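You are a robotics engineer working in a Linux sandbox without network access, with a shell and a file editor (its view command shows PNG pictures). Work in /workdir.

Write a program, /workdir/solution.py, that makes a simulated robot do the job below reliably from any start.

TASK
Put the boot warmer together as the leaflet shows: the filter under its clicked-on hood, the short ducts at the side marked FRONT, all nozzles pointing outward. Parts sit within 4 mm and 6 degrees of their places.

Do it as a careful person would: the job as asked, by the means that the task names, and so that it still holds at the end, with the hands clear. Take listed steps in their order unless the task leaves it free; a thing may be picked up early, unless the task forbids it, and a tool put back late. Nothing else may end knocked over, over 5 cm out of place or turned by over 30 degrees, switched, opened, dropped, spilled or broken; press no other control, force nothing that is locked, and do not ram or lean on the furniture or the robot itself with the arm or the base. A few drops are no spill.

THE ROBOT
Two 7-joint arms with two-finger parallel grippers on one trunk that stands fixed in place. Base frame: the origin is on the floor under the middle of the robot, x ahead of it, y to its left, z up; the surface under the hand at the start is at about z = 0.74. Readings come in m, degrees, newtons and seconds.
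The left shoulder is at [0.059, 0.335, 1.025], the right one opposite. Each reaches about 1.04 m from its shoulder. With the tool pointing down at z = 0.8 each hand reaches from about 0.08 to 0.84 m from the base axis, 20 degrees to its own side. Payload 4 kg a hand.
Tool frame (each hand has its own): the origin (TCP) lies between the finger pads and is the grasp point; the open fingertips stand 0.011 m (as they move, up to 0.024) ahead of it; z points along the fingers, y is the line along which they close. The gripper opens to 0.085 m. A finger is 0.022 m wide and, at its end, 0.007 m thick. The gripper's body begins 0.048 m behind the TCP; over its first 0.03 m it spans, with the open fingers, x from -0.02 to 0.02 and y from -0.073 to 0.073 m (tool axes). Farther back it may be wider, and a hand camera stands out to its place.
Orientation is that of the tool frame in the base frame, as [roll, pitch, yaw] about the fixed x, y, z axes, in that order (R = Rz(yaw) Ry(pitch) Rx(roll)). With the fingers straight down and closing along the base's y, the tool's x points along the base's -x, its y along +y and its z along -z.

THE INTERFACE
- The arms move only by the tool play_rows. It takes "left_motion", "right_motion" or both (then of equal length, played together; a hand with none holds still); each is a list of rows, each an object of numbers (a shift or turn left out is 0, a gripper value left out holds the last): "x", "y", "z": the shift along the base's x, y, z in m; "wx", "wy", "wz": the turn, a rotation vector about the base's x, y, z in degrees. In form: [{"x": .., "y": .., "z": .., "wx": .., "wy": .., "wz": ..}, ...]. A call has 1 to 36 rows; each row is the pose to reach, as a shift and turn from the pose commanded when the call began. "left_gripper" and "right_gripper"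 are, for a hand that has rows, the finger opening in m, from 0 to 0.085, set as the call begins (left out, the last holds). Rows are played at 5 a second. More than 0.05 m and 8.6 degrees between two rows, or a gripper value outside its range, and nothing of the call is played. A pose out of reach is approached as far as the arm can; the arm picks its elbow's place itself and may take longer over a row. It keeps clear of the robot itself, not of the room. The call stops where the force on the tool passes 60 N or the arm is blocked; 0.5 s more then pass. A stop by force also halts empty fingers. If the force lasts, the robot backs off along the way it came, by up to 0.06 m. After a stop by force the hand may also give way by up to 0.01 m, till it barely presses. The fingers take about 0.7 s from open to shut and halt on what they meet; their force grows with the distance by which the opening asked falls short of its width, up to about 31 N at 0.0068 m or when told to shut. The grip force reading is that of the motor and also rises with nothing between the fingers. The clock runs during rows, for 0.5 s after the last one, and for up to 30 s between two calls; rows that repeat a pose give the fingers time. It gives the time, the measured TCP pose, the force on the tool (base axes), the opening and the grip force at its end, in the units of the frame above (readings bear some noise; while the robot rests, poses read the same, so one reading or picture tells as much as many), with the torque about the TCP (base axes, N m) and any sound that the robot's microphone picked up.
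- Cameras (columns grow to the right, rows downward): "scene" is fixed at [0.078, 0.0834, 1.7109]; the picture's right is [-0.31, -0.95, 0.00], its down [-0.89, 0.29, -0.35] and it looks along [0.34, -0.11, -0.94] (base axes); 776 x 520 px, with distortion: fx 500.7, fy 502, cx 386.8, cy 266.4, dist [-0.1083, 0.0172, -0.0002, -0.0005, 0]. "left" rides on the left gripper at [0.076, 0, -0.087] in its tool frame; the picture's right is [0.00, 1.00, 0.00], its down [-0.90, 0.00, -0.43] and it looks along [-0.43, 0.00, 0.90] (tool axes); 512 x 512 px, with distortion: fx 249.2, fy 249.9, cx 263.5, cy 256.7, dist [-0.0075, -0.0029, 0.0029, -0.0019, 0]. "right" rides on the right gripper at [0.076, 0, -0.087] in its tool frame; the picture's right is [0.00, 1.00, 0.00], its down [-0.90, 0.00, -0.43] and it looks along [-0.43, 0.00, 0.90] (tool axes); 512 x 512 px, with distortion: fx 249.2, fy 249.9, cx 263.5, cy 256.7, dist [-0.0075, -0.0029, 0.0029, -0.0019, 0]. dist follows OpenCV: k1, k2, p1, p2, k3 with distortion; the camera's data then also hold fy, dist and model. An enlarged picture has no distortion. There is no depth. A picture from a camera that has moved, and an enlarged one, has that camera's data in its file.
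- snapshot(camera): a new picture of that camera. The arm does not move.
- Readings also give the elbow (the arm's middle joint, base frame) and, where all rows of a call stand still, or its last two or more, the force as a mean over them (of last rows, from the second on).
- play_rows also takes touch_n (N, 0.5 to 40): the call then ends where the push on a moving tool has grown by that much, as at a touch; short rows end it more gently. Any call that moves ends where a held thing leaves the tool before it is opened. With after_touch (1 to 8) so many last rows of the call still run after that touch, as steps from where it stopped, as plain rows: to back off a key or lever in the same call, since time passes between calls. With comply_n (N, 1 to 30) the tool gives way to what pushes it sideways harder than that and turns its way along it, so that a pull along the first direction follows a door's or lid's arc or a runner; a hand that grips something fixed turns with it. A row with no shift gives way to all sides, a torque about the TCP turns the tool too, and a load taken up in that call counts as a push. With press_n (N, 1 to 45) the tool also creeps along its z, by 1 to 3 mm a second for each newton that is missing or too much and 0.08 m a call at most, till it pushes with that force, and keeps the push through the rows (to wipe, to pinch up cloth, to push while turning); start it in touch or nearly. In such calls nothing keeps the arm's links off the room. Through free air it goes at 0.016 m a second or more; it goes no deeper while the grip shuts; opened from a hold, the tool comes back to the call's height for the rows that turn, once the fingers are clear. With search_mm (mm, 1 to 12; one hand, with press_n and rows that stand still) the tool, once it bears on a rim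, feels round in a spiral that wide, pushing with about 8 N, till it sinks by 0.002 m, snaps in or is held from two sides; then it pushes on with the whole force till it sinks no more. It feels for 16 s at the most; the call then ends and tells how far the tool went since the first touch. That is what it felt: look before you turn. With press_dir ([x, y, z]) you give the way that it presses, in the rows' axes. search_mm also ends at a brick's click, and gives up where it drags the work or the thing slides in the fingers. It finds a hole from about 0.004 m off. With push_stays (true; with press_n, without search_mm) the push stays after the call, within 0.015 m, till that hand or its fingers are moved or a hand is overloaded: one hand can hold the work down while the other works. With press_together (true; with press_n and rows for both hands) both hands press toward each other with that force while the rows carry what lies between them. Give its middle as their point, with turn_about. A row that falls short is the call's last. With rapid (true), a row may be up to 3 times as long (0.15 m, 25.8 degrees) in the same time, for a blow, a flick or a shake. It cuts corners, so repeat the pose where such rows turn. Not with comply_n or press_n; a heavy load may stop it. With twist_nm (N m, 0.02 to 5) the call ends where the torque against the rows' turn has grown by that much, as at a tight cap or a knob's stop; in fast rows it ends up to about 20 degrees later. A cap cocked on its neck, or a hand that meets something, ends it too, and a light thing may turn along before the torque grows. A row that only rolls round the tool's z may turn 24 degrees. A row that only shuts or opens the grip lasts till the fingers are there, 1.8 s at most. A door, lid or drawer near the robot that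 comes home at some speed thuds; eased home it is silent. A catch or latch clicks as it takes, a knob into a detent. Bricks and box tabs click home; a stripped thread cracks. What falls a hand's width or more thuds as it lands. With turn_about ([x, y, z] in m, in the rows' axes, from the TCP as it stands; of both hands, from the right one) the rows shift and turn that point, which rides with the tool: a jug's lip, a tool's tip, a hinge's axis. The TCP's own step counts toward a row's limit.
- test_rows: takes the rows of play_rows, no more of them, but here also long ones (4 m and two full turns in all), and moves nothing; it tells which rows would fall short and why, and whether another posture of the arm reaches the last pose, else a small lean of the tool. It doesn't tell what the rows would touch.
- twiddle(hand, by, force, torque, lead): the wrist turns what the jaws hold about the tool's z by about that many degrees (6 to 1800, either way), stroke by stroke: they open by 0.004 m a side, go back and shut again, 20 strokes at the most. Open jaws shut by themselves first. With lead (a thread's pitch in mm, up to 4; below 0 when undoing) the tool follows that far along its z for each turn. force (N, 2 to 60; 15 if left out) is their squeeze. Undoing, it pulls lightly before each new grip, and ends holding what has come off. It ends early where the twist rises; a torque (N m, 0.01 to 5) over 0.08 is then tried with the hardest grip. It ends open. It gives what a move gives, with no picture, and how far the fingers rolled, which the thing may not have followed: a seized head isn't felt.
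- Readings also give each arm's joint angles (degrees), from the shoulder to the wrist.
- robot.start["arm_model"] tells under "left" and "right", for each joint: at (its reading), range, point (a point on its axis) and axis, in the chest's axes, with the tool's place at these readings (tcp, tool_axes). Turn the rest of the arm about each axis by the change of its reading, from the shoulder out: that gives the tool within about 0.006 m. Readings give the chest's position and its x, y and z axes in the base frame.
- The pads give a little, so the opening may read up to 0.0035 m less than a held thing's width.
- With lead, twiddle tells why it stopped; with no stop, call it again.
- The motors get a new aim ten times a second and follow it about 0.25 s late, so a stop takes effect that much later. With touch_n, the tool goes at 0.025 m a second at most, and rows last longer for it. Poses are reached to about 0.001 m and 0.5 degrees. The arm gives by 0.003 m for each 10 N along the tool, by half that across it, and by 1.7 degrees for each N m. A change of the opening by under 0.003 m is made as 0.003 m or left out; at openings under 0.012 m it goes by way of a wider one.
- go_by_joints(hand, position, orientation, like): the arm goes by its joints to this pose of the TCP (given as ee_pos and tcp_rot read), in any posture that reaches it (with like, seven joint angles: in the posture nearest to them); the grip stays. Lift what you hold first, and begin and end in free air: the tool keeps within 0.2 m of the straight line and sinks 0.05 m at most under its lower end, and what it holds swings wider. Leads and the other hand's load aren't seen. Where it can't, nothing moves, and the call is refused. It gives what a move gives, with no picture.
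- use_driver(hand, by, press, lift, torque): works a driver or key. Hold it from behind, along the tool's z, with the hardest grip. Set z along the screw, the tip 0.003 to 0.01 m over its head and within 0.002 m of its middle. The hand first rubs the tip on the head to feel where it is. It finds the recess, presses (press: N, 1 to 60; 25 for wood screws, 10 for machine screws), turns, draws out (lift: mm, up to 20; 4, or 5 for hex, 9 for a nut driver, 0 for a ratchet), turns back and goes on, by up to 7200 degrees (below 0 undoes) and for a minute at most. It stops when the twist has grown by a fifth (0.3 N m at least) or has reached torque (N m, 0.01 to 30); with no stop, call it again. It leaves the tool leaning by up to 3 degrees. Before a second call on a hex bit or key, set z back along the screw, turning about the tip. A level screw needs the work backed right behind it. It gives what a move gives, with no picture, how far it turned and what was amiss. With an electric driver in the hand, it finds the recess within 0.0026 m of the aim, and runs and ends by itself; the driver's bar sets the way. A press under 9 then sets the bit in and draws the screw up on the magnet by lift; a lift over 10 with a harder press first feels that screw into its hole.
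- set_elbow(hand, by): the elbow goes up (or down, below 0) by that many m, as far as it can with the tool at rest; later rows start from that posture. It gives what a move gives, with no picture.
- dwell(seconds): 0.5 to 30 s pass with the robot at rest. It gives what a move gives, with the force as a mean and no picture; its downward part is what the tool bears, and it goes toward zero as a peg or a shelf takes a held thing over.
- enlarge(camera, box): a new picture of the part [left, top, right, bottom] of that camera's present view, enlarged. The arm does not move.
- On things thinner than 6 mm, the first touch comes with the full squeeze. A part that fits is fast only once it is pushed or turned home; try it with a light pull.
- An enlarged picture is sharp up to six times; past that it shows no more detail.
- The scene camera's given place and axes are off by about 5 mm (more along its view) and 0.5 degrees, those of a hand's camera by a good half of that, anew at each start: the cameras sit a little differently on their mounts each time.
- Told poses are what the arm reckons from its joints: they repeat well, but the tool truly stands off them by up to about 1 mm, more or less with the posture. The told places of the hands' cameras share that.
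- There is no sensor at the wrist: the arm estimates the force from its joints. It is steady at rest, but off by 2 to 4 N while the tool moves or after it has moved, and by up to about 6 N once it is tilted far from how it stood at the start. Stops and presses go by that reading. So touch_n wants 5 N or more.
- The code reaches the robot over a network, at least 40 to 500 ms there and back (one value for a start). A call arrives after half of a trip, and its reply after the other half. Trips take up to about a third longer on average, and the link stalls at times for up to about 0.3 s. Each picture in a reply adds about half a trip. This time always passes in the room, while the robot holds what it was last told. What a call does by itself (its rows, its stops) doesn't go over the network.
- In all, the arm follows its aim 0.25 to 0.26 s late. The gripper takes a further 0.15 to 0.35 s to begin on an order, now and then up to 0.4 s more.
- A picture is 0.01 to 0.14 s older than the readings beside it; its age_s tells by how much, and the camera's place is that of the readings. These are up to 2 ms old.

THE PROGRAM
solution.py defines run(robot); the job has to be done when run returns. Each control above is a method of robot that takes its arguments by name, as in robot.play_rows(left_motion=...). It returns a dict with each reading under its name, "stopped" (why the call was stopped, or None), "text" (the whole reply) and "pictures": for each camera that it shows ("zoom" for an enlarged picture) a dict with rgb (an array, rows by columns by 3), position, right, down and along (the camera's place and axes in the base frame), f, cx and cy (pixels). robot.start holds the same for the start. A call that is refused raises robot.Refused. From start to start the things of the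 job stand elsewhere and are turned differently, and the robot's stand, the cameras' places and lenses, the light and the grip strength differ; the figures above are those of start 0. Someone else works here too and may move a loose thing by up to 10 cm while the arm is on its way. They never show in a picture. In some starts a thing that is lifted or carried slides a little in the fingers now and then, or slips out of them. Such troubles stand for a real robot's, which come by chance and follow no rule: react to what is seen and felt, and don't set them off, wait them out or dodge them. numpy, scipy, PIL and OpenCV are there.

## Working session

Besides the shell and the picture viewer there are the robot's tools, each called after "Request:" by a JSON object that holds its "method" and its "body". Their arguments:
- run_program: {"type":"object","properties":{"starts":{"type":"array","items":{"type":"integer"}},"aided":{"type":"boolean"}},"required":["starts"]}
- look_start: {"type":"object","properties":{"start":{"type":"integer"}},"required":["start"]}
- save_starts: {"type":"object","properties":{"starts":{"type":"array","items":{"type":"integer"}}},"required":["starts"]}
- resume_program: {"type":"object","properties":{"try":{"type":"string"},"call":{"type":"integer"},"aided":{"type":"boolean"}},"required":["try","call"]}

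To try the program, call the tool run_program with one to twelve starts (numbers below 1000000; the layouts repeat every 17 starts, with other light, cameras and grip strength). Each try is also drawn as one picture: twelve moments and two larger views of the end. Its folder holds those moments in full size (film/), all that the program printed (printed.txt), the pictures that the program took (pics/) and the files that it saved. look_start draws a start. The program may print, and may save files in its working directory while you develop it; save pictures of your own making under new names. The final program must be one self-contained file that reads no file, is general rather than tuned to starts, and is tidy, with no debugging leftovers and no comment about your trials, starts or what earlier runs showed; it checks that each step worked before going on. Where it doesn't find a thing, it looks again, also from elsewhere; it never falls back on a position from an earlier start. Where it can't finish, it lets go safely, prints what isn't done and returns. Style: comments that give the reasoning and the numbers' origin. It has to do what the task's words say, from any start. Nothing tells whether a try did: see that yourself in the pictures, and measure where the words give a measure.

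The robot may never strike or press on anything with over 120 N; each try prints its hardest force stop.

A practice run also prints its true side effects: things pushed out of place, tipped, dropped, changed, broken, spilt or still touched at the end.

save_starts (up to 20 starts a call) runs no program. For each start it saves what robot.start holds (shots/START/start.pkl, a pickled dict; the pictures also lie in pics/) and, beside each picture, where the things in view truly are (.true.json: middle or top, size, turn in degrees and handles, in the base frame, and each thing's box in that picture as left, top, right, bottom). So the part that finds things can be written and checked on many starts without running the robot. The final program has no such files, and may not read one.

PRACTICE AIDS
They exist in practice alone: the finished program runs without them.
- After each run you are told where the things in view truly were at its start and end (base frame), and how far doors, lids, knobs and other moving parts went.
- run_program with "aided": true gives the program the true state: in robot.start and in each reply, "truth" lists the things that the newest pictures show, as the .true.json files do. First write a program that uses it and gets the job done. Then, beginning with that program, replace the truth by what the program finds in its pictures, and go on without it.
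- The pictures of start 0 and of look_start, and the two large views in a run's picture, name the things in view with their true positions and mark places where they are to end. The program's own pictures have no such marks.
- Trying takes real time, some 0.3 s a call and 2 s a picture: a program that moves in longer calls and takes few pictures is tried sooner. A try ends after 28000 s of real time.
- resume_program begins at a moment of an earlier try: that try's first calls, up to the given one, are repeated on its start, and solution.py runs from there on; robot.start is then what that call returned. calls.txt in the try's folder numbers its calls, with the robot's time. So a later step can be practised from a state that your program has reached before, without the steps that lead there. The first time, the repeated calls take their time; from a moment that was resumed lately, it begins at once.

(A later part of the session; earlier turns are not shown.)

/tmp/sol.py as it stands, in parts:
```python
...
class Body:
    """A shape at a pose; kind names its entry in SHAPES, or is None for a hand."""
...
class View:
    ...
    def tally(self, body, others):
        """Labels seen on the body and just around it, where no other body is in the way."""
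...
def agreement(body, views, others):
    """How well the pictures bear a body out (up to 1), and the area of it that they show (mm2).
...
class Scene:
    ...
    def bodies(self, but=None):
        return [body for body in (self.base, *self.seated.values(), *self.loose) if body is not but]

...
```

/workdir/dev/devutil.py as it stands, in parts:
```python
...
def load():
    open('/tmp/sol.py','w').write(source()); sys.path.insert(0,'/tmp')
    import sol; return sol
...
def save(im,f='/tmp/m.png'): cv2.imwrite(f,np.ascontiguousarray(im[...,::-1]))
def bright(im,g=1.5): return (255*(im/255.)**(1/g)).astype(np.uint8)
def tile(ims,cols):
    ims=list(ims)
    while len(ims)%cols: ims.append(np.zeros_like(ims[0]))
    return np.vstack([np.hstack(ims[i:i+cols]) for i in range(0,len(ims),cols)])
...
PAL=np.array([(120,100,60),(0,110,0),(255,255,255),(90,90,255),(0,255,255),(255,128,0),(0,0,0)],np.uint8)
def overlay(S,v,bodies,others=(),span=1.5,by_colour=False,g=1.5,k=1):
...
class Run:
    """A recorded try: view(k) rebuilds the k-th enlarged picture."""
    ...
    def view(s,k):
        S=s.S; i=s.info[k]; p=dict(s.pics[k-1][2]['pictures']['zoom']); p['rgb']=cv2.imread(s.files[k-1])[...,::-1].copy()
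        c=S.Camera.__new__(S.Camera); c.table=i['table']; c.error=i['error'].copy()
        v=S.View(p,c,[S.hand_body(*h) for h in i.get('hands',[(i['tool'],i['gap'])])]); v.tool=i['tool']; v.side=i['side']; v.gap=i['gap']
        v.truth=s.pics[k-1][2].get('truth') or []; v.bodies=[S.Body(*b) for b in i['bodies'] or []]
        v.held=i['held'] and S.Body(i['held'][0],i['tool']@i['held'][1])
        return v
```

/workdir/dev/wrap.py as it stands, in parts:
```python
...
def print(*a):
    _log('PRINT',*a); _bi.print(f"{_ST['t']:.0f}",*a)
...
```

```bash
cd /workdir/dev; cat src/f_job.py; cat devutil.py
```

```text
# ---------------------------------------------------------------- the job

# Survey stations of the left hand, mirrored for the right: (x and y from the base, heading, tilt).
# Their different headings are what tells a camera's own error from the base's place.
STATIONS = [(-0.15, 0.14, 205, 12), (-0.07, 0.03, -10, 0), (0.02, 0.19, 80, 5)]
FURTHER_STATIONS = [(0.12, 0.25, 150, 25), (-0.08, 0.33, 210, 10), (-0.25, 0.25, 100, -5), (-0.2, 0.02, 215, 0)]
# How far each part has to sink from its first possible touch.
SINKS = {"filter": 34 * MM, "hood": 16 * MM, "long duct": SPIGOT * MM, "short duct": SPIGOT * MM, "nozzle": SPIGOT * MM}
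# A held part is measured this far over its first touch, which leaves room for it to have slid down.
HOVER = 28 * MM
HOOD = 1  # its number among the places


class Job:
    def __init__(self, robot):
        self.link = Link(robot)
        self.arms = {side: Arm(self.link, side) for side in SIDE}
        self.scene = None
        self.calibrated = False
        self.plan = None  # the carry that is under way
        self.refuge = None  # where on the table its part can be put if that fails
        self.wary = True  # whether an unexplained patch of colour calls for a new survey

    # ---- getting about and looking

    def other(self, arm):
        return next(other for other in self.arms.values() if other is not arm)

    def look(self, arm, *bodies):
        return View(arm.picture_of(*bodies), arm.camera, [hand_body(each.tool, each.gap) for each in self.arms.values()])

    def park(self, arm):
        """Beside the robot, out of the other arm's way."""
        pose = hand_down([0.4, 0.6 * SIDE[arm.side], HIGH], 0)
        if apart(arm.tool, pose)[0] > 10 * MM:
            arm.swing_over(pose)

    def travel(self, arm, goal):
        """Bring the hand over a pose, high enough to pass over any loose part wherever it may now stand."""
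        floor = max([TABLE_Z + BASE_TOP * MM] + [body.corners[:, 2].max() for body in self.scene.loose]) + 15 * MM
        if not arm.held:
            arm.swing_over(goal)
        arm.travel(goal, self.scene.bodies(), floor)

    def tour(self, middle, stations, base=None):
        """Whole views from the stations round middle and, if the base is given, enlarged ones of it."""
        whole, enlarged = [], []
        for arm in sorted(self.arms.values(), key=lambda arm: abs(arm.tool[1, 3] - middle[1])):
            sign = SIDE[arm.side]
            self.park(self.other(arm))
            for x, y, heading, tilt in stations:
                arm.swing_over(hand_down([middle[0] + x, middle[1] + sign * y, HIGH], sign * heading, tilt))
                if arm.gap < 0.08:
                    arm.set_gap(0.085)
                whole.append(self.look(arm))
                if base:
                    enlarged.append(self.look(arm, base))
        return whole, enlarged

    def calibrate(self):
        """Correct the cameras' mounts by the base and by their own finger pads; returns the whole views taken."""
        cameras = [arm.camera for arm in self.arms.values()]
        for camera in cameras:
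            camera.error = np.zeros(6)
        views = [self.look(arm) for arm in self.arms.values()]
        base = find_base(views) or find_base(self.tour([0.55, 0], STATIONS + FURTHER_STATIONS)[0])
        if base is None:
            raise Trouble("the base is not to be seen")
        pads = []
        for arm in self.arms.values():
            arm.set_gap(0.03)
            body = pads_body(arm.tool, arm.gap)
            pads.append((View(arm.picture_of(body), arm.camera, []), body))
        whole, enlarged = self.tour(base.centre, STATIONS, base)
        rounds = [(7, False), (4, False), (2, False)] + FINE
        base = fit(base, enlarged, [], STANDING, rounds, cameras=cameras, fixed=pads)[0]
        # The arms' own errors come to 2 mm at this range; a view that is off by more shows that the base was moved.
        for view in enlarged:
            alone, residue = fit(base, [view], [], STANDING, rounds)
            if residue > 0.4 or apart(alone.pose, base.pose)[0] > 3.5 * MM:
                raise Trouble("the base did not stay in place")
        self.calibrated = True
        return whole

    def survey(self, thorough):
        """Find everything anew. If a part is missing, look again and from more places."""
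        for stations in [STATIONS + FURTHER_STATIONS] if thorough else [STATIONS, STATIONS + FURTHER_STATIONS]:
            if self.calibrated:
                views = self.tour(self.scene.base.centre if self.scene else [0.55, 0], stations)[0]
            else:
                views = self.calibrate()
            base = find_base(views)
            base = base and face_front(fit(base, views, [], STANDING, FINE)[0], views)
            if base:
                self.scene = Scene(views, base, list(self.scene.seated) if self.scene else [])
                if len(self.scene.seated) + len(self.scene.loose) == len(PLACES):
                    return
        if not base:
            raise Trouble("the base and its FRONT label are not to be seen")

    def check_surroundings(self, arm):
        """Take a whole view, and make sure that nothing in it has been moved."""
        view = self.look(arm)
        gone = self.scene.gone_from(view, arm.load())
        if gone:
            raise Trouble(f"the {gone[0]} is no longer where it was")
        # A third of the smallest part's top view.
        if self.wary and self.scene.stray_area(view, arm.load()) > 600:
            self.wary = False
            raise Trouble("something lies where the table was bare")
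        return view

    def side_view(self, arm, body):
        """The other hand's view of a body. Its arm's error is taken out by fitting the base in the same picture."""
        scene = self.scene
        view = self.look(self.other(arm), body, scene.base)
        others = scene.bodies(but=scene.base) + [body]
        seen = fit(scene.base, [view], others, (3, 3, 3, 0.3, 0.3, 0.5), [(4, False), (2.5, False)] + FINE)[0]
        view.told = scene.base.pose @ inverse(seen.pose) @ view.told
        return view

    # ---- picking up

    def pick(self, arm, plan):
        """Take the plan's part; returns False if the close look calls for a new plan."""
        scene, part, grip = self.scene, plan.part, plan.grip
        others = scene.bodies(but=part)
        # The last look is from 12 mm short of the part, so that little time is left for it to be moved.
        back = finger_reach(grip.width) - carry(inverse(grip.pose), part.shape.corners)[:, 2].min() + 12 * MM
        near = drawn_back(part.pose @ grip.pose, back)
        self.travel(arm, drawn_back(part.pose @ grip.pose, max(back, 70 * MM)))
        self.check_surroundings(arm)
        arm.move(near, opened(grip, SPARE_ON))
        view = self.look(arm, part)
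        part = right_way_up(refit(part, [view], others), view, others)
        scene.loose[scene.loose.index(plan.part)] = part
        if offset(part, plan.part)[1] > 25:
            return False
        tool = part.pose @ grip.pose
        arm.settle(drawn_back(tool, back))
        # The force reading wavers as the arm moves, so one early stop is no proof of a touch.
        if arm.feel_to(tool) > 2 * MM and arm.feel_to(tool) > 2 * MM:
            arm.move(drawn_back(tool, back))
            raise Trouble(f"the hand met something on its way to the {part.kind}")
        arm.settle(tool)
        arm.set_gap(0)
        # The pads give, so the opening reads up to 3.5 mm less than the width.
        if not -4 * MM < arm.gap - grip.width < 2 * MM:
            self.release(arm)
            raise Trouble(f"the fingers did not close on the {part.kind}")
        scene.loose.remove(part)
        arm.held = part.at(inverse(grip.pose))
        arm.follow(line_between(arm.tool, shifted(tool, 30 * MM * Z), step=10 * MM))
        return True

    # ---- putting in place

    def find_held(self, arm, view):
        """Measure how the part sits in the fingers, where it may have slid and tipped between the pads.

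        The hand's own view says little about depth, so the other hand looks on from the side.
        """
        tool, known, others = arm.tool, arm.load()[0], self.scene.bodies()
        views, best = [view, self.side_view(arm, known)], (0, None)
        for tip, x, z in itertools.product((0, 12, -12, 25, -25), (0, 6.5, -6.5), (0, 8)):
            guess = known.at(tool @ pose_of([x * MM, 0, z * MM], turn(Y, tip)) @ arm.held.pose)
            body = fit(guess, views, others, (8, 1, 8, 0.7, 8, 0.7), [(4, False), (3, False)] + FINE, tool[:3, :3])[0]
            best = max(best, (agreement(body, views, others)[0], body), key=lambda entry: entry[0])
            if best[0] > 0.82:
                break
        if best[0] < 0.6:
            raise Trouble(f"cannot see how the {known.kind} sits in the fingers")
        distance, angle = offset(best[1], known)
        # Its place across is then taken from the own view alone, whose errors it shares with the seat's.
        body = best[1] if distance > 2 * MM or angle > 2 else known
        body = fit(body, [view], others, (1.5, 1.5, 0.05, 0.5, 0.5, 0.5), FINE)[0]
        arm.held = known.at(inverse(tool) @ body.pose)

    def seat_goal(self, place, like):
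        """The place's goal as last measured, the same way round as like."""
        goal = seat(self.scene.base, place)
        if goal.kind == "nozzle":
            # A duct has some play in its socket, and the nozzle goes where the duct really is.
            duct = self.scene.seated[GOES_ON[place]]
            goal = goal.at(duct.pose @ inverse(seat(self.scene.base, GOES_ON[place]).pose) @ goal.pose)
        ways = [goal.at(goal.pose @ same) for same in ALIKE[goal.kind]]
        return min(ways, key=lambda way: apart(way.pose, like.pose)[1])

    def measure_seat(self, arm, place, views):
        scene = self.scene
        scene.move_base(refit(scene.base, views, scene.bodies(but=scene.base) + arm.load()))
        if PLACES[place][0] == "nozzle":
            under = GOES_ON[place]
            others = scene.bodies(but=scene.seated[under]) + arm.load()
            scene.seated[under] = fit(seat(scene.base, under), views, others, (1, 1, 0.05, 0.05, 0.05, 1), FINE)[0]

    def line_up(self, arm, goal, height, place=None):
        """Hold the part at that height over its goal; returns the tool pose that would put it there.

        The arm's error changes with its pose, so part and seat are measured again after any large correction.
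        """
        for _ in range(4):
            whole, close = self.check_surroundings(arm), self.look(arm, goal, *arm.load())
            if place is not None:
                self.measure_seat(arm, place, [whole, close])
                goal = self.seat_goal(place, goal)
            self.find_held(arm, close)
            tool = goal.pose @ inverse(arm.held.pose)
            if hand_body(tool, arm.gap).clearance(self.scene.bodies()) < 0.5 * MM:
                raise Trouble(f"the {goal.kind} has slid too far in the fingers")
            distance, angle = apart(arm.tool, shifted(tool, height * Z))
            arm.settle(shifted(tool, height * Z))
            if distance < 15 * MM and angle < 3:
                break
        return tool

    def release(self, arm):
        arm.held = None
        arm.set_gap(min(arm.gap + SPARE_OFF, 0.085))
        arm.move(drawn_back(arm.tool, 70 * MM), step=15 * MM)

    def insert(self, arm, place, goal):
        scene, sink = self.scene, SINKS[goal.kind]
        self.travel(arm, shifted(goal.pose @ inverse(arm.held.pose), (sink + HOVER) * Z))
        for attempt in range(4):
            tool = self.line_up(arm, goal, sink + HOVER, place)
            # The arm yields, so it has to aim some 6 mm too deep for the seat to be felt.
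            high = arm.feel_to(shifted(tool, -6 * MM * Z)) - 6 * MM
            if high > sink - 4 * MM and attempt:
                # Feeling round is for the rim only: on a part that is in, it drags the base along.
                arm.press(10, search_mm=3)
            elif 2.5 * MM < high <= sink - 4 * MM:
                arm.press(12)
            if arm.tool[2, 3] - tool[2, 3] < 2.5 * MM:
                break
            arm.move(at_height(arm.tool, tool[2, 3] + sink + HOVER))
        else:
            raise Trouble(f"the {goal.kind} does not go in")
        if place == HOOD:
            self.link.clicked = False
            # Beyond some 30 N the hood slides in the fingers.
            arm.press_till_click((12, 20, 27))
        self.release(arm)
        goal = seat(scene.base, place)
        others = [body for body in scene.bodies() if not (place == HOOD and body.kind == "filter")]
        body = seated_fit(goal, [self.look(arm, goal), self.side_view(arm, goal)], others)
        if body is None:
            raise Trouble(f"the {goal.kind} does not sit in its place")
        scene.seated[place] = body

    def click_hood(self):
        """Push the hood home with the shut fingertips, which can push harder than a grip."""
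        scene = self.scene
        top = seat(scene.base, HOOD).corners[:, 2].max()
        others = scene.bodies(but=scene.seated[HOOD])
        tools = [hand_down([*scene.base.centre[:2], top + finger_reach(0)], heading) for heading in range(0, 360, 15)]
        tools = [tool for tool in tools if hand_body(tool, 0).clearance(others) > 4 * MM]
        for side, tool in sorted(itertools.product(SIDE, tools), key=lambda choice: strain(*choice, 10))[:1]:
            arm = self.arms[side]
            self.park(self.other(arm))
            self.travel(arm, shifted(tool, HOVER * Z))
            self.check_surroundings(arm)
            arm.set_gap(0)
            arm.settle(shifted(tool, HOVER * Z))
            if arm.feel_to(shifted(tool, -6 * MM * Z)) < 12 * MM:
                arm.press_till_click((20, 32, 45))
            arm.move(shifted(tool, 70 * MM * Z))

    def set_down(self, arm, goal):
        """Stand the held part on the table at goal."""
        self.travel(arm, shifted(goal.pose @ inverse(arm.held.pose), HOVER * Z))
        tool = self.line_up(arm, goal, HOVER)
        if arm.feel_to(shifted(tool, -6 * MM * Z)) > 10 * MM:
            raise Trouble(f"the {goal.kind} met something over the table")
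        self.release(arm)
        self.scene.loose.append(refit(goal, [self.look(arm, goal)], self.scene.bodies()))

    def let_go(self, arm):
        """After trouble: put what the hand holds on table that is seen to be bare, by feel."""
        self.park(self.other(arm))
        choices = plans(self.scene, arm.load(), table_goals(self.scene, self.refuge, [-Z]), self.refuge,
                        grips=[self.plan.grip], sides=[arm.side])
        for goal in itertools.chain([self.refuge], (plan.goal for plan in itertools.islice(choices, 0, 30, 5))):
            # What has been moved may be the base with everything on it, so the way leads over that height.
            arm.travel(goal.pose @ inverse(arm.held.pose), self.scene.bodies(), 0.99)
            labels = self.look(arm).tally(goal, self.scene.bodies() + arm.load()).sum(0)
            if labels[TABLE] >= 0.85 * labels.sum():
                break
        tool = goal.pose @ inverse(arm.held.pose)
        arm.move(shifted(tool, 130 * MM * Z))
        arm.feel_to(shifted(tool, -15 * MM * Z))
        self.release(arm)

    # ---- the order of work

    def next_plan(self, place):
        """What to carry next for this place, and whether it goes there or first to the table."""
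        scene = self.scene
        goal = seat(scene.base, place)
        parts = [part for part in scene.loose if part.kind == goal.kind]
        if not parts:
            raise Trouble(f"no {goal.kind} is to be seen")
        in_the_way = [part for part in scene.loose if part.corners[:, 2].min() > TABLE_Z + 15 * MM]
        plan = None if in_the_way else next(plans(scene, parts, [goal], None, SEATING_LEAN), None)
        if plan:
            return plan, True
        neighbours = sorted((part for part in scene.loose if part not in parts),
                            key=lambda part: min(np.linalg.norm(part.centre - body.centre) for body in parts + [goal]))
        for part in in_the_way + parts + neighbours[:3]:
            plan = detour(scene, part, goal if part in parts else None)
            if plan:
                return plan, False
        raise Trouble(f"found no way to take hold of a {goal.kind}")

    def fill(self, place):
        for _ in range(8):
            self.plan, direct = self.next_plan(place)
            self.refuge = self.plan.part if direct else self.plan.goal
            arm = self.arms[self.plan.side]
            self.other(arm).swing_over(watching_pose(self.other(arm), self.scene, self.plan))
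            if not self.pick(arm, self.plan):
                continue
            if direct:
                return self.insert(arm, place, self.plan.goal)
            self.set_down(arm, self.plan.goal)
        raise Trouble(f"the {PLACES[place][0]} could not be brought to its place")

    def secure_hood(self):
        """A hood that doesn't click even under the fingertips sits askew, and is put on anew."""
        for _ in range(2):
            if not self.link.clicked:
                self.click_hood()
            if not self.link.clicked:
                self.scene.loose.append(self.scene.seated.pop(HOOD))
                self.fill(HOOD)

    def not_done(self):
        missing = [PLACES[place][0] for place in range(len(PLACES)) if not self.scene or place not in self.scene.seated]
        return missing + ([] if self.link.clicked else ["the hood's click"])

    def assemble(self):
        setbacks = 0  # troubles in a row with no part seated in between
        for _ in range(30):
            try:
                for arm in self.arms.values():
                    if arm.held:
                        self.let_go(arm)
                if setbacks > 6:
                    break
                self.survey(thorough=setbacks > 2)
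                if not self.not_done():
                    break
                for place in range(len(PLACES)):
                    if place not in self.scene.seated:
                        self.fill(place)
                        setbacks, self.wary = 0, True
                    if place == HOOD:
                        self.secure_hood()
            except Trouble as trouble:
                print(f"Looking again: {trouble}.")
                setbacks += 1
        for arm in self.arms.values():
            self.park(arm)
        print("Not done: " + ", ".join(self.not_done()) if self.not_done() else "The boot warmer is put together.")


def run(robot):
    Job(robot).assemble()
import pickle,glob,numpy as np,cv2,sys,importlib,types,os
from scipy.spatial.transform import Rotation
def source():
    return '\n\n'.join(open(f).read().rstrip('\n')+'\n' for f in sorted(glob.glob('/workdir/dev/src/*.py')))
def load():
    open('/tmp/sol.py','w').write(source()); sys.path.insert(0,'/tmp')
    import sol; return sol
KIND={'boot warmer base':'base','long air duct':'long duct','short air duct':'short duct','orange nozzle':'nozzle','charcoal filter':'filter','filter hood':'hood'}
def truth_bodies(S,truth):
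    out=[]
    for t in truth:
        if t['name'] in KIND:
            k=KIND[t['name']]; R=S.turn(S.Z,t['yaw']); c=np.array(t['centre'])
            b=S.Body(k,S.pose_of(c-R@S.SHAPES[k].centre,R)); b.tilt=t['tilt']; b.true_centre=c; out.append(b)
    return out
def survey_data(n):
    d=pickle.load(open(glob.glob(f'/workdir/runs/00[89]_start{n}/survey.pkl')[0],'rb'))
    T={}
    for e in d:
        for t in e['truth'] or []: T[(t['name'],tuple(t['centre']))]=t
    return d,list(T.values())
STARTS=[102,103,105,106,107,108,109,110,111,113,116,117]
def save(im,f='/tmp/m.png'): cv2.imwrite(f,np.ascontiguousarray(im[...,::-1]))
def bright(im,g=1.5): return (255*(im/255.)**(1/g)).astype(np.uint8)
def tile(ims,cols):
    ims=list(ims)
    while len(ims)%cols: ims.append(np.zeros_like(ims[0]))
    return np.vstack([np.hstack(ims[i:i+cols]) for i in range(0,len(ims),cols)])
def tool_of(S,r,h): return S.pose_of(r[h+'_ee_pos'],Rotation.from_euler('xyz',r[h+'_tcp_rot'],degrees=True).as_matrix())
def views_of(S,n):
    d,T=survey_data(n); cams={}
    for h in('left','right'):
        cams[h]=S.Camera(pickle.load(open(f'/workdir/shots/{n%17}/start.pkl','rb'))['pictures'][h] if 0 else [e for e in d if e['cam']==h][0]['pic'])
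    V={'survey':[],'cal':[]}
    for e in d:
        if e['cam']!='scene':
            h=e['cam']; v=S.View(e['pic'],cams[h],[S.hand_body(tool_of(S,e['r'],h),e['r'][h+'_finger_gap'])]); v.hand=h; V[e['tag']].append(v)
    return V['survey'],V['cal'],cams,truth_bodies(S,T)
PAL=np.array([(120,100,60),(0,110,0),(255,255,255),(90,90,255),(0,255,255),(255,128,0),(0,0,0)],np.uint8)
def overlay(S,v,bodies,others=(),span=1.5,by_colour=False,g=1.5,k=1):
    im=bright(v.rgb,g)
    if k>1: im=cv2.resize(im,None,fx=k,fy=k,interpolation=cv2.INTER_CUBIC)
    for b in bodies:
        p,r,m=v.match(b,[o for o in list(bodies)+list(others) if o is not b],span*1e-3,by_colour)
        if not len(p): continue
        uv,_=v.project(p); n=S.unit(r@v.pose[:3,:2])
        for a,c in zip(uv,uv+n*m[:,None]):
            a=(a+.5)*k-.5; c=(c+.5)*k-.5
            ok=np.isfinite(c).all()
            if ok: cv2.line(im,tuple((a*16).astype(int).tolist()),tuple((c*16).astype(int).tolist()),(255,255,0),1,cv2.LINE_AA,4)
            cv2.circle(im,tuple((a*16).astype(int).tolist()),14,(0,255,0) if ok else (255,0,255),-1,cv2.LINE_AA,4)
    return im
class Run:
    """A recorded try: view(k) rebuilds the k-th enlarged picture."""
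    def __init__(s,S,name):
        s.S=S; s.dir=f'/workdir/runs/{name}'; d=pickle.load(open(s.dir+'/rec.pkl','rb')); s.rec=d['rec']; s.info=d['views']; s.start=d['start']
        s.files=sorted(glob.glob(s.dir+'/pics/*_zoom.png'),key=lambda f:int(os.path.basename(f).split('_')[0])); s.pics=[r for r in s.rec if r[0]=='enlarge' and r[2]]
    def view(s,k):
        S=s.S; i=s.info[k]; p=dict(s.pics[k-1][2]['pictures']['zoom']); p['rgb']=cv2.imread(s.files[k-1])[...,::-1].copy()
        c=S.Camera.__new__(S.Camera); c.table=i['table']; c.error=i['error'].copy()
        v=S.View(p,c,[S.hand_body(*h) for h in i.get('hands',[(i['tool'],i['gap'])])]); v.tool=i['tool']; v.side=i['side']; v.gap=i['gap']
        v.truth=s.pics[k-1][2].get('truth') or []; v.bodies=[S.Body(*b) for b in i['bodies'] or []]
        v.held=i['held'] and S.Body(i['held'][0],i['tool']@i['held'][1])
        return v
```

```bash
cd /workdir/runs; ls; grep -n "PRINT\|SCENE\|PLAN" 011_start22/log.txt | cut -c1-260; echo; grep -n "PRINT\|PLAN" 011_start26/log.txt | cut -c1-200
```

```text
002_start2
003_start2
004_start2
005_start2
006_start2
007_start2
008_start0
008_start5
009_start102
009_start103
009_start105
009_start106
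009_start107
009_start108
009_start109
009_start110
009_start111
009_start113
009_start116
009_start117
010_start0
010_start2
011_start17
011_start19
011_start22
011_start26
2:[  63.4 c39 p18] SCENE 6 views; base [640.1, 91.2, 767.9] -44.1 seated [] [-0.08, -0.1, -0.1, -0.08, -0.13, -0.16, -0.07, -0.08, -0.09, -0.06] loose no[404,40,784]0/0.77 no[648,-146,784]0/0.75 no[744,-193,784]0/0.77 no[344,140,784]0/0.76 fi[495,-62,765]0/0.7
3:[  63.4 c39 p18] PLAN place 0 filter direct left w 14.0 tilt 0 0 from [495.0, -62.0, 765.0] lean 0 to [640.0, 91.0, 787.0] lean 0 real 75
19:[ 146.5 c90 p34] PLAN place 1 hood direct left w 71.0 tilt 0 0 from [549.0, -143.0, 750.0] lean 0 to [640.0, 91.0, 806.0] lean 0 real 162
31:[ 197.8 c124 p44] PLAN place 2 long duct direct left w 44.6 tilt -10 -10 from [594.0, 261.0, 801.0] lean 0 to [716.0, 76.0, 840.0] lean 0 real 219
41:[ 244.8 c160 p54] PLAN place 3 long duct direct left w 32.6 tilt 30 30 from [806.0, -18.0, 801.0] lean 0 to [624.0, 166.0, 840.0] lean 0 real 271
51:[ 296.3 c196 p64] PLAN place 4 short duct direct left w 32.6 tilt 1 0 from [420.0, 191.0, 770.0] lean 2 to [657.0, 16.0, 813.0] lean 0 real 320
74:[ 380.6 c262 p89] PLAN place 5 short duct DETOUR right w 32.6 tilt 30 30 from [871.0, -93.0, 773.0] lean 0 to [508.0, -16.0, 773.0] lean 0 real 410
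83:[ 441.4 c296 p98] PLAN place 5 short duct direct left w 32.6 tilt 0 0 from [508.0, -15.0, 773.0] lean 0 to [566.0, 106.0, 813.0] lean 0 real 461
93:[ 492.2 c327 p108] PLAN place 6 nozzle direct left w 32.6 tilt 30 30 from [404.0, 40.0, 784.0] lean 0 to [723.0, 84.0, 929.0] lean 0 real 517
102:[ 549.4 c359 p115] PLAN place 7 nozzle direct left w 32.6 tilt 0 0 from [344.0, 140.0, 784.0] lean 0 to [631.0, 174.0, 929.0] lean 0 real 577
103:[ 575.5 c366 p116] PRINT Looking again: the base is no longer where it was.
104:[ 644.1 c391 p122] SCENE 6 views; base [640.1, 91.3, 768.0] -44.0 seated [0, 1, 2, 3, 4, 5, 6] [-0.0, 0.85, 0.76, 0.74, 0.72, 0.73, 0.8, -0.11, -0.16, -0.08] loose no[648,-146,784]0/0.76 no[743,-193,784]0/0.78 no[344,140,784]0/0.76
105:[ 644.1 c391 p122] PLAN place 7 nozzle direct left w 32.6 tilt 0 0 from [344.0, 140.0, 784.0] lean 0 to [631.0, 174.0, 929.0] lean 0 real 649
106:[ 671.7 c397 p123] PRINT Looking again: the base is no longer where it was.
107:[ 737.4 c420 p129] SCENE 6 views; base [640.1, 91.3, 768.0] -44.0 seated [0, 1, 2, 3, 4, 5, 6] [-0.0, 0.84, 0.72, 0.74, 0.72, 0.73, 0.8, -0.12, -0.12, -0.07] loose no[648,-145,784]0/0.74 no[743,-193,784]0/0.78 no[344,139,784]0/0.74
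108:[ 737.4 c420 p129] PLAN place 7 nozzle direct left w 32.6 tilt 0 0 from [344.0, 139.0, 784.0] lean 0 to [631.0, 174.0, 929.0] lean 0 real 715
109:[ 764.9 c426 p130] PRINT Looking again: the base is no longer where it was.
110:[ 929.7 c473 p144] SCENE 14 views; base [640.0, 91.2, 768.0] -44.1 seated [0, 1, 2, 3, 4, 5, 6] [-0.0, 0.84, 0.77, 0.75, 0.74, 0.72, 0.78, -0.11, -0.18, -0.08] loose no[344,140,784]0/0.74 no[647,-146,784]0/0.77 no[743,-193,784]0/0.79
111:[ 929.7 c473 p144] PLAN place 7 nozzle direct left w 32.6 tilt 0 0 from [344.0, 140.0, 784.0] lean 0 to [631.0, 174.0, 929.0] lean 0 real 848
112:[ 959.4 c479 p145] PRINT Looking again: the base is no longer where it was.
113:[1124.4 c526 p159] SCENE 14 views; base [640.1, 91.1, 768.0] -44.0 seated [0, 1, 2, 3, 4, 5, 6] [-0.0, 0.84, 0.81, 0.74, 0.73, 0.71, 0.78, -0.11, -0.17, -0.09] loose no[344,139,784]0/0.74 no[647,-146,784]0/0.78 no[743,-193,784]0/0.79
114:[1124.4 c526 p159] PLAN place 7 nozzle direct left w 32.6 tilt 0 0 from [344.0, 139.0, 784.0] lean 0 to [631.0, 174.0, 929.0] lean 0 real 985
115:[1155.4 c532 p160] PRINT Looking again: the base is no longer where it was.
116:[1320.2 c579 p174] SCENE 14 views; base [640.2, 91.1, 768.0] -44.0 seated [0, 1, 2, 3, 4, 5, 6] [-0.0, 0.84, 0.79, 0.74, 0.75, 0.72, 0.78, -0.11, -0.18, -0.09] loose no[344,139,784]0/0.75 no[647,-146,784]0/0.79 no[743,-193,784]0/0.79
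117:[1320.2 c579 p174] PLAN place 7 nozzle direct left w 32.6 tilt 0 0 from [344.0, 139.0, 784.0] lean 0 to [631.0, 174.0, 929.0] lean 0 real 1090
118:[1350.6 c585 p175] PRINT Looking again: the base is no longer where it was.
119:[1515.4 c632 p189] SCENE 14 views; base [640.1, 91.2, 768.0] -44.1 seated [0, 1, 2, 3, 4, 5, 6] [-0.0, 0.83, 0.79, 0.75, 0.74, 0.7, 0.77, -0.1, -0.17, -0.08] loose no[344,139,784]0/0.74 no[647,-146,784]0/0.77 no[743,-193,784]0/0.78
120:[1515.4 c632 p189] PLAN place 7 nozzle direct left w 32.6 tilt 0 0 from [344.0, 139.0, 784.0] lean 0 to [631.0, 174.0, 929.0] lean 0 real 1192
121:[1546.0 c638 p190] PRINT Looking again: the base is no longer where it was.
122:[1564.1 c643 p190] PRINT Not done: nozzle, nozzle, nozzle

3:[  72.8 c40 p18] PLAN place 0 filter direct left w 14.0 tilt 0 0 from [468.0, 1.0, 765.0] lean 0 to [634.0, 77.0, 787.0] lean 0 real 80
13:[ 138.8 c73 p28] PLAN place 1 hood direct left w 25.0 tilt 0 0 from [513.0, -51.0, 750.0] lean 0 to [634.0, 77.0, 806.0] lean 0 real 143
26:[ 200.6 c113 p38] PLAN place 2 long duct direct left w 32.6 tilt 10 10 from [572.0, 269.0, 800.0] lean 0 to [701.0, 43.0, 841.0] lean 0 real 211
36:[ 254.3 c149 p48] PLAN place 3 long duct direct left w 32.6 tilt -20 -20 from [735.0, -48.0, 801.0] lean 0 to [636.0, 152.0, 840.0] lean 0 real 266
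46:[ 314.9 c183 p58] PLAN place 4 short duct direct left w 32.6 tilt 0 0 from [489.0, 230.0, 773.0] lean 0 to [630.0, 0.0, 813.0] lean 0 real 321
53:[ 361.8 c210 p66] PRINT Looking again: cannot see how the short duct sits in the fingers.
56:[ 445.9 c242 p73] PLAN place 4 short duct direct left w 32.6 tilt 0 0 from [490.0, 231.0, 773.0] lean 0 to [630.0, 0.0, 813.0] lean 0 real 426
66:[ 511.8 c277 p83] PLAN place 5 short duct direct right w 44.6 tilt -40 -40 from [873.0, -98.0, 773.0] lean 0 to [563.0, 110.0, 813.0] lean 0 real 488
80:[ 585.5 c318 p96] PLAN place 6 nozzle direct left w 32.6 tilt 20 20 from [423.0, 184.0, 784.0] lean 0 to [711.0, 51.0, 929.0] lean 0 real 570
89:[ 649.4 c350 p103] PLAN place 7 nozzle direct left w 32.6 tilt 0 0 from [400.0, 65.0, 784.0] lean 0 to [645.0, 158.0, 929.0] lean 0 real 632
97:[ 710.2 c380 p110] PLAN place 8 nozzle direct right w 32.6 tilt 0 0 from [637.0, -174.0, 784.0] lean 0 to [619.0, -6.0, 874.0] lean 0 real 682
101:[ 750.7 c397 p113] PRINT Looking again: the short duct is no longer where it was.
104:[ 838.4 c430 p120] PLAN place 8 nozzle direct right w 32.6 tilt 0 0 from [640.0, -174.0, 784.0] lean 0 to [621.0, -5.0, 874.0] lean 0 real 781
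108:[ 874.7 c447 p123] PRINT Looking again: the short duct is no longer where it was.
111:[ 960.1 c479 p130] PLAN place 8 nozzle direct right w 32.6 tilt 0 0 from [644.0, -173.0, 784.0] lean 0 to [621.0, -5.0, 874.0] lean 0 real 876
115:[1000.5 c498 p133] PRINT Looking again: the short duct is no longer where it was.
118:[1189.9 c554 p148] PLAN place 8 nozzle direct right w 32.6 tilt 0 0 from [647.0, -172.0, 784.0] lean 0 to [621.0, -5.0, 874.0] lean 0 real 1035
123:[1235.8 c572 p151] PRINT Looking again: the short duct is no longer where it was.
126:[1425.4 c628 p166] PLAN place 8 nozzle direct right w 32.6 tilt 0 0 from [649.0, -173.0, 784.0] lean 0 to [621.0, -5.0, 874.0] lean 0 real 1164
131:[1470.0 c645 p169] PRINT Looking again: the short duct is no longer where it was.
134:[1658.9 c701 p184] PLAN place 8 nozzle direct right w 32.6 tilt 0 0 from [653.0, -172.0, 784.0] lean 0 to [620.0, -5.0, 874.0] lean 0 real 1297
139:[1702.8 c717 p187] PRINT Looking again: the short duct is no longer where it was.
142:[1892.0 c773 p202] PLAN place 8 nozzle direct right w 32.6 tilt 0 0 from [655.0, -172.0, 784.0] lean 0 to [620.0, -5.0, 874.0] lean 0 real 1452
147:[1941.2 c792 p205] PRINT Looking again: the short duct is no longer where it was.
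149:[1977.2 c805 p206] PRINT Not done: nozzle, nozzle
```

```bash
cd /workdir/dev; cat > t8.py <<'E'
from devutil import *
S=load()
ims=[]
for name,k in (('011_start22',116),('011_start26',113)):
    R=Run(S,name); v=R.view(k)
    held=[v.held] if v.held else []
    for b in v.bodies:
        on=v.tally(b,[o for o in v.bodies if o is not b]+held)[0]
        if on.sum()>100: print(name,b.kind,on.round())
    ims+= [bright(v.rgb),PAL[v.labels]]
save(tile(ims,2))
E
OMP_NUM_THREADS=1 python3 t8.py
```

```text
011_start22 base [   0. 1998.  711.    0.    0.    0.]
011_start22 nozzle [  91.    0.    0.    0.    0. 3201.]
011_start26 base [    0.    46. 15221.   183.     0.     0.]
011_start26 hood [   0.    0.  257. 1829.    0.    0.]
011_start26 long duct [   0.   11.   76. 4409.    0.    0.]
011_start26 short duct [ 14.   0. 431. 478.   0.   0.]
011_start26 short duct [   0.   29.  252. 2913.    0.    0.]
011_start26 nozzle [   0.    0.    0.    0.    0. 3846.]
011_start26 nozzle [  0.   0.   0.   0.   0. 458.]
011_start26 nozzle [ 119.    0.    0.    0.    0. 3237.]
```

View /tmp/m.png

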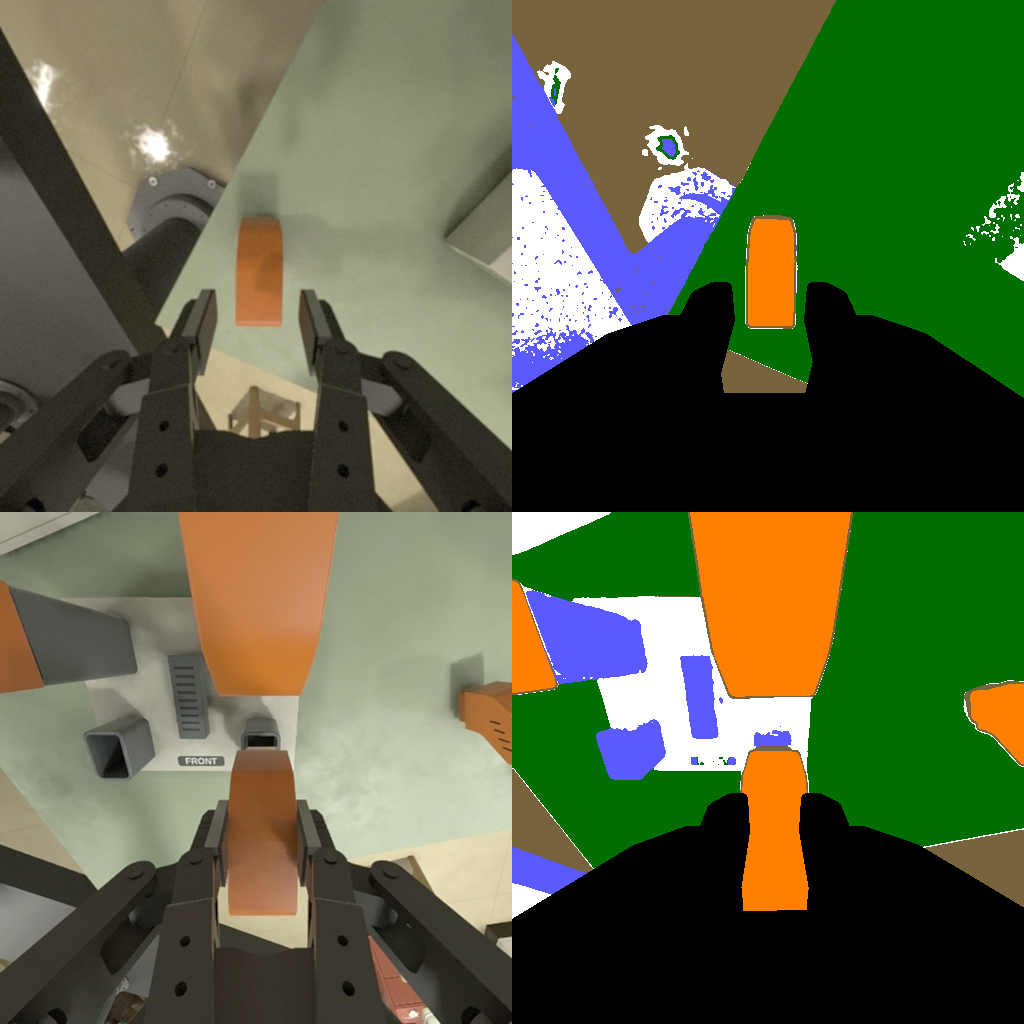

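```bash
cd /workdir/runs; sed -n 44,56p 011_start26/log.txt | cut -c1-220; echo; grep -h "held\|feel\|gap" 011_start17/log.txt | cut -c1-190 | head -70
```

```text
[ 311.4 c179 p56]   feel 2.1 F [-0.4, -0.3, 4.7]
[ 314.9 c183 p58]   seated? long duct 0.66 ([0.2, 0.3, 0.8], 0.4) vs truth [0.2, -0.5, 0.4] yaw 0.5 lean 0.1/0
[ 314.9 c183 p58] PLAN place 4 short duct direct left w 32.6 tilt 0 0 from [489.0, 230.0, 773.0] lean 0 to [630.0, 0.0, 813.0] lean 0 real 321
[ 337.5 c192 p60]   refit short duct [-0.8, -0.3, -0.0] 0.1 [0.92, 0.9, 0.92] vs truth [-0.4, -1.1, -0.0] yaw 0.5 lean 0.0/0
[ 344.6 c195 p60]   feel 0.3 F [-0.2, -0.5, 0.4]
[ 350.5 c199 p60]   gap 32.4
[ 355.4 c203 p62]   refit base [-2.2, -0.6, 0.0] 0.0 [0.88, 0.88, 0.66] vs truth [-1.2, -0.7, -0.1] yaw 0.7 lean 0.1/0
[ 355.4 c204 p63]   held [-0.1, -0.3, 0.0] turn [0.1, -0.0, -0.4] n 30 0.67 0.67 two ([0.0, -0.2, 0.3], 0.7) vs truth [-0.4, -0.0, 0.6] yaw 0.2 lean 0.6/1
[ 361.8 c209 p65]   refit base [0.1, 0.1, -0.0] 0.0 [0.9, 0.9, 0.89] vs truth [-1.1, -0.6, -0.1] yaw 0.7 lean 0.1/0
[ 361.8 c210 p66] PRINT Looking again: cannot see how the short duct sits in the fingers.
[ 388.9 c218 p67]   feel 15.3 F [0.5, 0.6, 0.7]
[ 445.9 c242 p73] SCENE 6 views; base [633.9, 76.9, 768.0] -59.3 seated [0, 1, 2, 3] [-0.0, 0.86, 0.75, 0.74, -0.15, -0.17, -0.16, -0.1, -0.05, -0.07] loose no[423,184,784]0/0.79 no[637,-174,784]0/0.79 no[400,65,784]0/0.
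[ 445.9 c242 p73] PLAN place 4 short duct direct left w 32.6 tilt 0 0 from [490.0, 231.0, 773.0] lean 0 to [630.0, 0.0, 813.0] lean 0 real 426

[ 114.3 c51 p20]   feel 0.5 F [1.6, 2.5, 1.3]
[ 120.2 c55 p20]   gap 14.0
[ 128.0 c61 p23]   held [-1.1, -0.1, 1.3] turn [-0.5, -2.0, 0.7] n 30 0.76 0.78 two ([0.2, -0.4, -1.3], 2.5) vs truth [0.4, 1.5, -0.1] yaw -1.2 lean 2.1/1
[ 134.9 c67 p26]   held [0.0, -0.2, 0.0] turn [-0.0, 0.5, -0.1] n 30 0.75 0.79 two ([0.7, -1.5, 0.2], 0.7) vs truth [0.6, 2.1, -0.4] yaw -0.3 lean 0.4/2
[ 145.1 c71 p26]   feel 38.3 F [0.6, 2.5, 1.2]
[ 146.4 c75 p29]   held [-0.0, 0.1, 0.0] turn [-0.1, 0.3, 0.0] n 30 0.73 0.76 two ([0.3, -1.1, 0.1], 1.0) vs truth [0.3, 1.4, -0.9] yaw -0.8 lean 0.6/2
[ 156.7 c79 p29]   feel 38.6 F [1.4, 1.8, 0.6]
[ 162.9 c80 p29]    play {'press_n': 10, 'press_dir': [0, 0, -1], 'search_mm': 3} z [523.7, 57.5, 828.7] F [1.0, 1.6, 1.3] stopped in row 4 (left hand): it sank and bears again, or is held f
[ 193.7 c97 p33]   feel -0.5 F [0.2, 1.0, 0.1]
[ 199.5 c101 p33]   gap 24.8
[ 204.3 c106 p36]   held [0.7, -0.0, 0.0] turn [0.1, -0.6, 0.1] n 1 0.83 0.83 two ([0.1, -0.8, 0.1], 0.6) vs truth [-0.2, -0.1, 0.7] yaw -0.4 lean 0.5/0
[ 210.3 c112 p39]   held [-0.2, -0.1, 0.0] turn [-0.1, -0.2, 0.1] n 30 0.78 0.78 two ([0.1, 0.3, -0.2], 0.2) vs truth [0.1, 0.4, -0.1] yaw -0.6 lean 0.2/0
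[ 221.3 c116 p39]   feel 7.7 F [-0.4, 0.1, 1.3]
[ 259.8 c136 p43]   feel -0.8 F [-2.1, 0.9, 3.3]
[ 265.6 c140 p43]   gap 32.8
[ 273.8 c146 p46]   held [1.1, -0.1, 0.0] turn [-0.3, -0.1, -0.2] n 30 0.81 0.81 two ([-0.2, 0.7, -1.1], 0.6) vs truth [-0.5, -0.1, 0.0] yaw -0.5 lean 0.1/0
[ 280.8 c152 p49]   held [-0.1, 0.2, -0.0] turn [-0.0, 0.2, -0.1] n 30 0.72 0.74 two ([0.2, 0.0, -1.2], 0.5) vs truth [0.3, -0.8, 0.3] yaw 0.1 lean 0.3/0
[ 292.0 c156 p49]   feel 6.5 F [-1.5, -0.1, 1.1]
[ 328.5 c173 p53]   feel -0.7 F [-0.3, 1.8, 0.7]
[ 333.3 c176 p53]   gap 44.4
[ 339.4 c181 p56]   held [1.0, -0.3, -0.0] turn [0.1, 0.1, 0.0] n 1 0.88 0.88 two ([1.0, 0.5, 0.4], 0.2) vs truth [-0.1, -0.0, 0.3] yaw -0.3 lean 0.3/0
[ 342.3 c185 p59]   held [-0.1, -0.1, -0.0] turn [0.0, -0.0, -0.1] n 1 0.83 0.83 two ([0.1, 0.1, 0.4], 0.2) vs truth [-0.1, 0.1, 0.4] yaw -0.2 lean 0.3/0
[ 352.7 c189 p59]   feel 6.2 F [-0.6, 1.1, 0.5]
[ 392.1 c206 p63]   feel -0.5 F [1.7, 1.5, 1.0]
[ 395.2 c208 p63]   gap 32.3
[ 400.7 c213 p66]   held [-0.0, -0.5, 8.1] turn [0.7, -1.7, 0.2] n 2 0.42 0.86 two ([0.5, 0.1, -8.1], 1.8) vs truth [-0.4, -0.1, 0.9] yaw 0.1 lean 2.0/2
[ 410.8 c217 p66]   feel 7.1 F [1.1, 0.4, 1.1]
[ 459.5 c234 p70]   feel -0.6 F [-0.1, 1.0, -0.7]
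[ 465.8 c238 p70]   gap 32.8
[ 479.7 c245 p73]   held [2.5, 0.2, 9.1] turn [-0.1, 1.3, 0.1] n 30 0.68 0.81 two ([0.0, 0.9, -9.4], 1.1) vs truth [-0.4, -0.2, 0.1] yaw 0.2 lean 1.5/1
[ 490.8 c249 p73]   feel 7.0 F [-0.1, 0.8, 1.3]
[ 530.7 c266 p77]   feel -0.1 F [-3.6, 1.6, -0.4]
[ 532.8 c267 p77]   gap 32.3
[ 541.4 c273 p80]   held [-0.3, -0.0, 0.0] turn [-0.1, 0.3, -0.0] n 1 0.84 0.84 two ([0.3, -1.2, -0.5], 1.9) vs truth [-0.5, 0.3, -0.3] yaw -0.2 lean 0.1/0
[ 552.3 c277 p80]   feel 6.5 F [-3.4, 1.0, 1.1]
[ 581.9 c292 p84]   feel 0.1 F [2.1, -0.4, -0.2]
[ 588.2 c296 p84]   gap 32.3
[ 594.1 c301 p87]   held [1.0, 0.1, -1.8] turn [-0.0, 0.5, 0.2] n 1 0.83 0.83 two ([-0.0, 0.9, 1.8], 0.6) vs truth [-0.4, 1.0, 1.7] yaw -0.5 lean 0.6/0
[ 601.4 c303 p87]   feel 7.9 F [0.7, 1.2, -0.2]
[ 640.6 c320 p91]   feel 0.5 F [0.8, 0.0, 0.2]
[ 645.4 c323 p91]   gap 32.3
[ 651.4 c328 p94]   held [-0.7, -0.3, 0.0] turn [-0.0, 0.4, 0.1] n 30 0.77 0.77 two ([0.2, 1.1, 0.4], 1.6) vs truth [0.7, 0.0, 0.1] yaw -0.5 lean 0.3/0
[ 662.5 c332 p94]   feel 6.3 F [1.4, 3.0, 0.7]
[ 703.2 c349 p98]   feel -0.0 F [-1.0, 3.0, 0.2]
[ 704.6 c350 p98]   gap 32.3
[ 712.0 c356 p101]   held [-0.4, 0.0, 0.0] turn [-0.0, 0.3, 0.0] n 1 0.86 0.86 two ([-0.1, 0.5, 0.6], 1.2) vs truth [0.4, 0.7, 0.1] yaw -0.1 lean 0.1/1
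[ 722.4 c360 p101]   feel 6.2 F [-0.4, 1.2, 0.4]
```

```bash
cd /workdir/dev; sed -n 3,18p ../runs/011_start17/log.txt | cut -c1-200; cat > t8.py <<'E'
from devutil import *
S=load()
ims=[]
for name,ks in (('011_start26',(65,66)),('011_start17',(25,26))):
    R=Run(S,name)
    for k in ks:
        v=R.view(k); loads=[S.Body(*b) for b in R.info[k]['loads']]
        print(name,k,v.side,S.agreement(loads[0],[v],v.bodies))
        ims.append(cv2.resize(overlay(S,v,loads+v.bodies[:1],v.bodies[1:],span=2.5),(640,640)))
save(tile(ims,2))
E
OMP_NUM_THREADS=1 python3 t8.py
```

```text
[  73.7 c39 p18] PLAN place 0 filter direct left w 14.0 tilt 0 0 from [355.0, 128.0, 765.0] lean 0 to [524.0, 57.0, 787.0] lean 0 real 78
[ 107.2 c47 p20]   refit filter [-1.1, -0.7, -0.0] 0.3 [0.81, 0.8, 0.82] vs truth [-0.5, 0.0, -0.0] yaw -0.3 lean 0.0/0
[ 114.3 c51 p20]   feel 0.5 F [1.6, 2.5, 1.3]
[ 120.2 c55 p20]   gap 14.0
[ 128.0 c60 p22]   refit base [-0.0, 0.3, 0.0] 0.1 [0.94, 0.94, 0.94] vs truth [-0.1, 0.2, -0.1] yaw -0.5 lean 0.0/0
[ 128.0 c61 p23]   held [-1.1, -0.1, 1.3] turn [-0.5, -2.0, 0.7] n 30 0.76 0.78 two ([0.2, -0.4, -1.3], 2.5) vs truth [0.4, 1.5, -0.1] yaw -1.2 lean 2.1/1
[ 134.9 c66 p25]   refit base [0.4, -0.1, 0.0] 0.0 [0.93, 0.92, 0.92] vs truth [0.3, 0.1, -0.0] yaw -0.6 lean 0.0/0
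[ 134.9 c67 p26]   held [0.0, -0.2, 0.0] turn [-0.0, 0.5, -0.1] n 30 0.75 0.79 two ([0.7, -1.5, 0.2], 0.7) vs truth [0.6, 2.1, -0.4] yaw -0.3 lean 0.4/2
[ 145.1 c71 p26]   feel 38.3 F [0.6, 2.5, 1.2]
[ 146.4 c74 p28]   refit base [-0.0, -0.1, 0.0] 0.0 [0.94, 0.93, 0.94] vs truth [0.2, 0.0, -0.0] yaw -0.6 lean 0.0/0
[ 146.4 c75 p29]   held [-0.0, 0.1, 0.0] turn [-0.1, 0.3, 0.0] n 30 0.73 0.76 two ([0.3, -1.1, 0.1], 1.0) vs truth [0.3, 1.4, -0.9] yaw -0.8 lean 0.6/2
[ 156.7 c79 p29]   feel 38.6 F [1.4, 1.8, 0.6]
[ 162.9 c80 p29]    play {'press_n': 10, 'press_dir': [0, 0, -1], 'search_mm': 3} z [523.7, 57.5, 828.7] F [1.0, 1.6, 1.3] stopped in row 4 (left hand): it sank and bears again, or is held from two si
[ 166.6 c84 p31]   seated? filter 0.91 ([0.1, -0.4, -0.0], 0.7) vs truth [0.3, -0.3, -0.0] yaw -0.5 lean 0.0/0
[ 166.6 c84 p31] PLAN place 1 hood direct left w 25.0 tilt 0 0 from [365.0, -34.0, 750.0] lean 0 to [524.0, 57.0, 806.0] lean 0 real 174
[ 186.5 c93 p33]   refit hood [0.2, 0.4, 0.0] 0.1 [0.91, 0.91, 0.91] vs truth [-0.1, 0.1, 0.5] yaw 0.0 lean 0.0/0
011_start26 65 left (np.float64(0.8953875051657105), np.float64(2380.1110654447143))
011_start26 66 right (np.float64(0.09865533216107286), np.float64(1592.4045425470065))
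011_start17 25 left (np.float64(0.8397491411155329), np.float64(944.829216378562))
011_start17 26 right (np.float64(0.5151463926143748), np.float64(1741.8159701079662))
```

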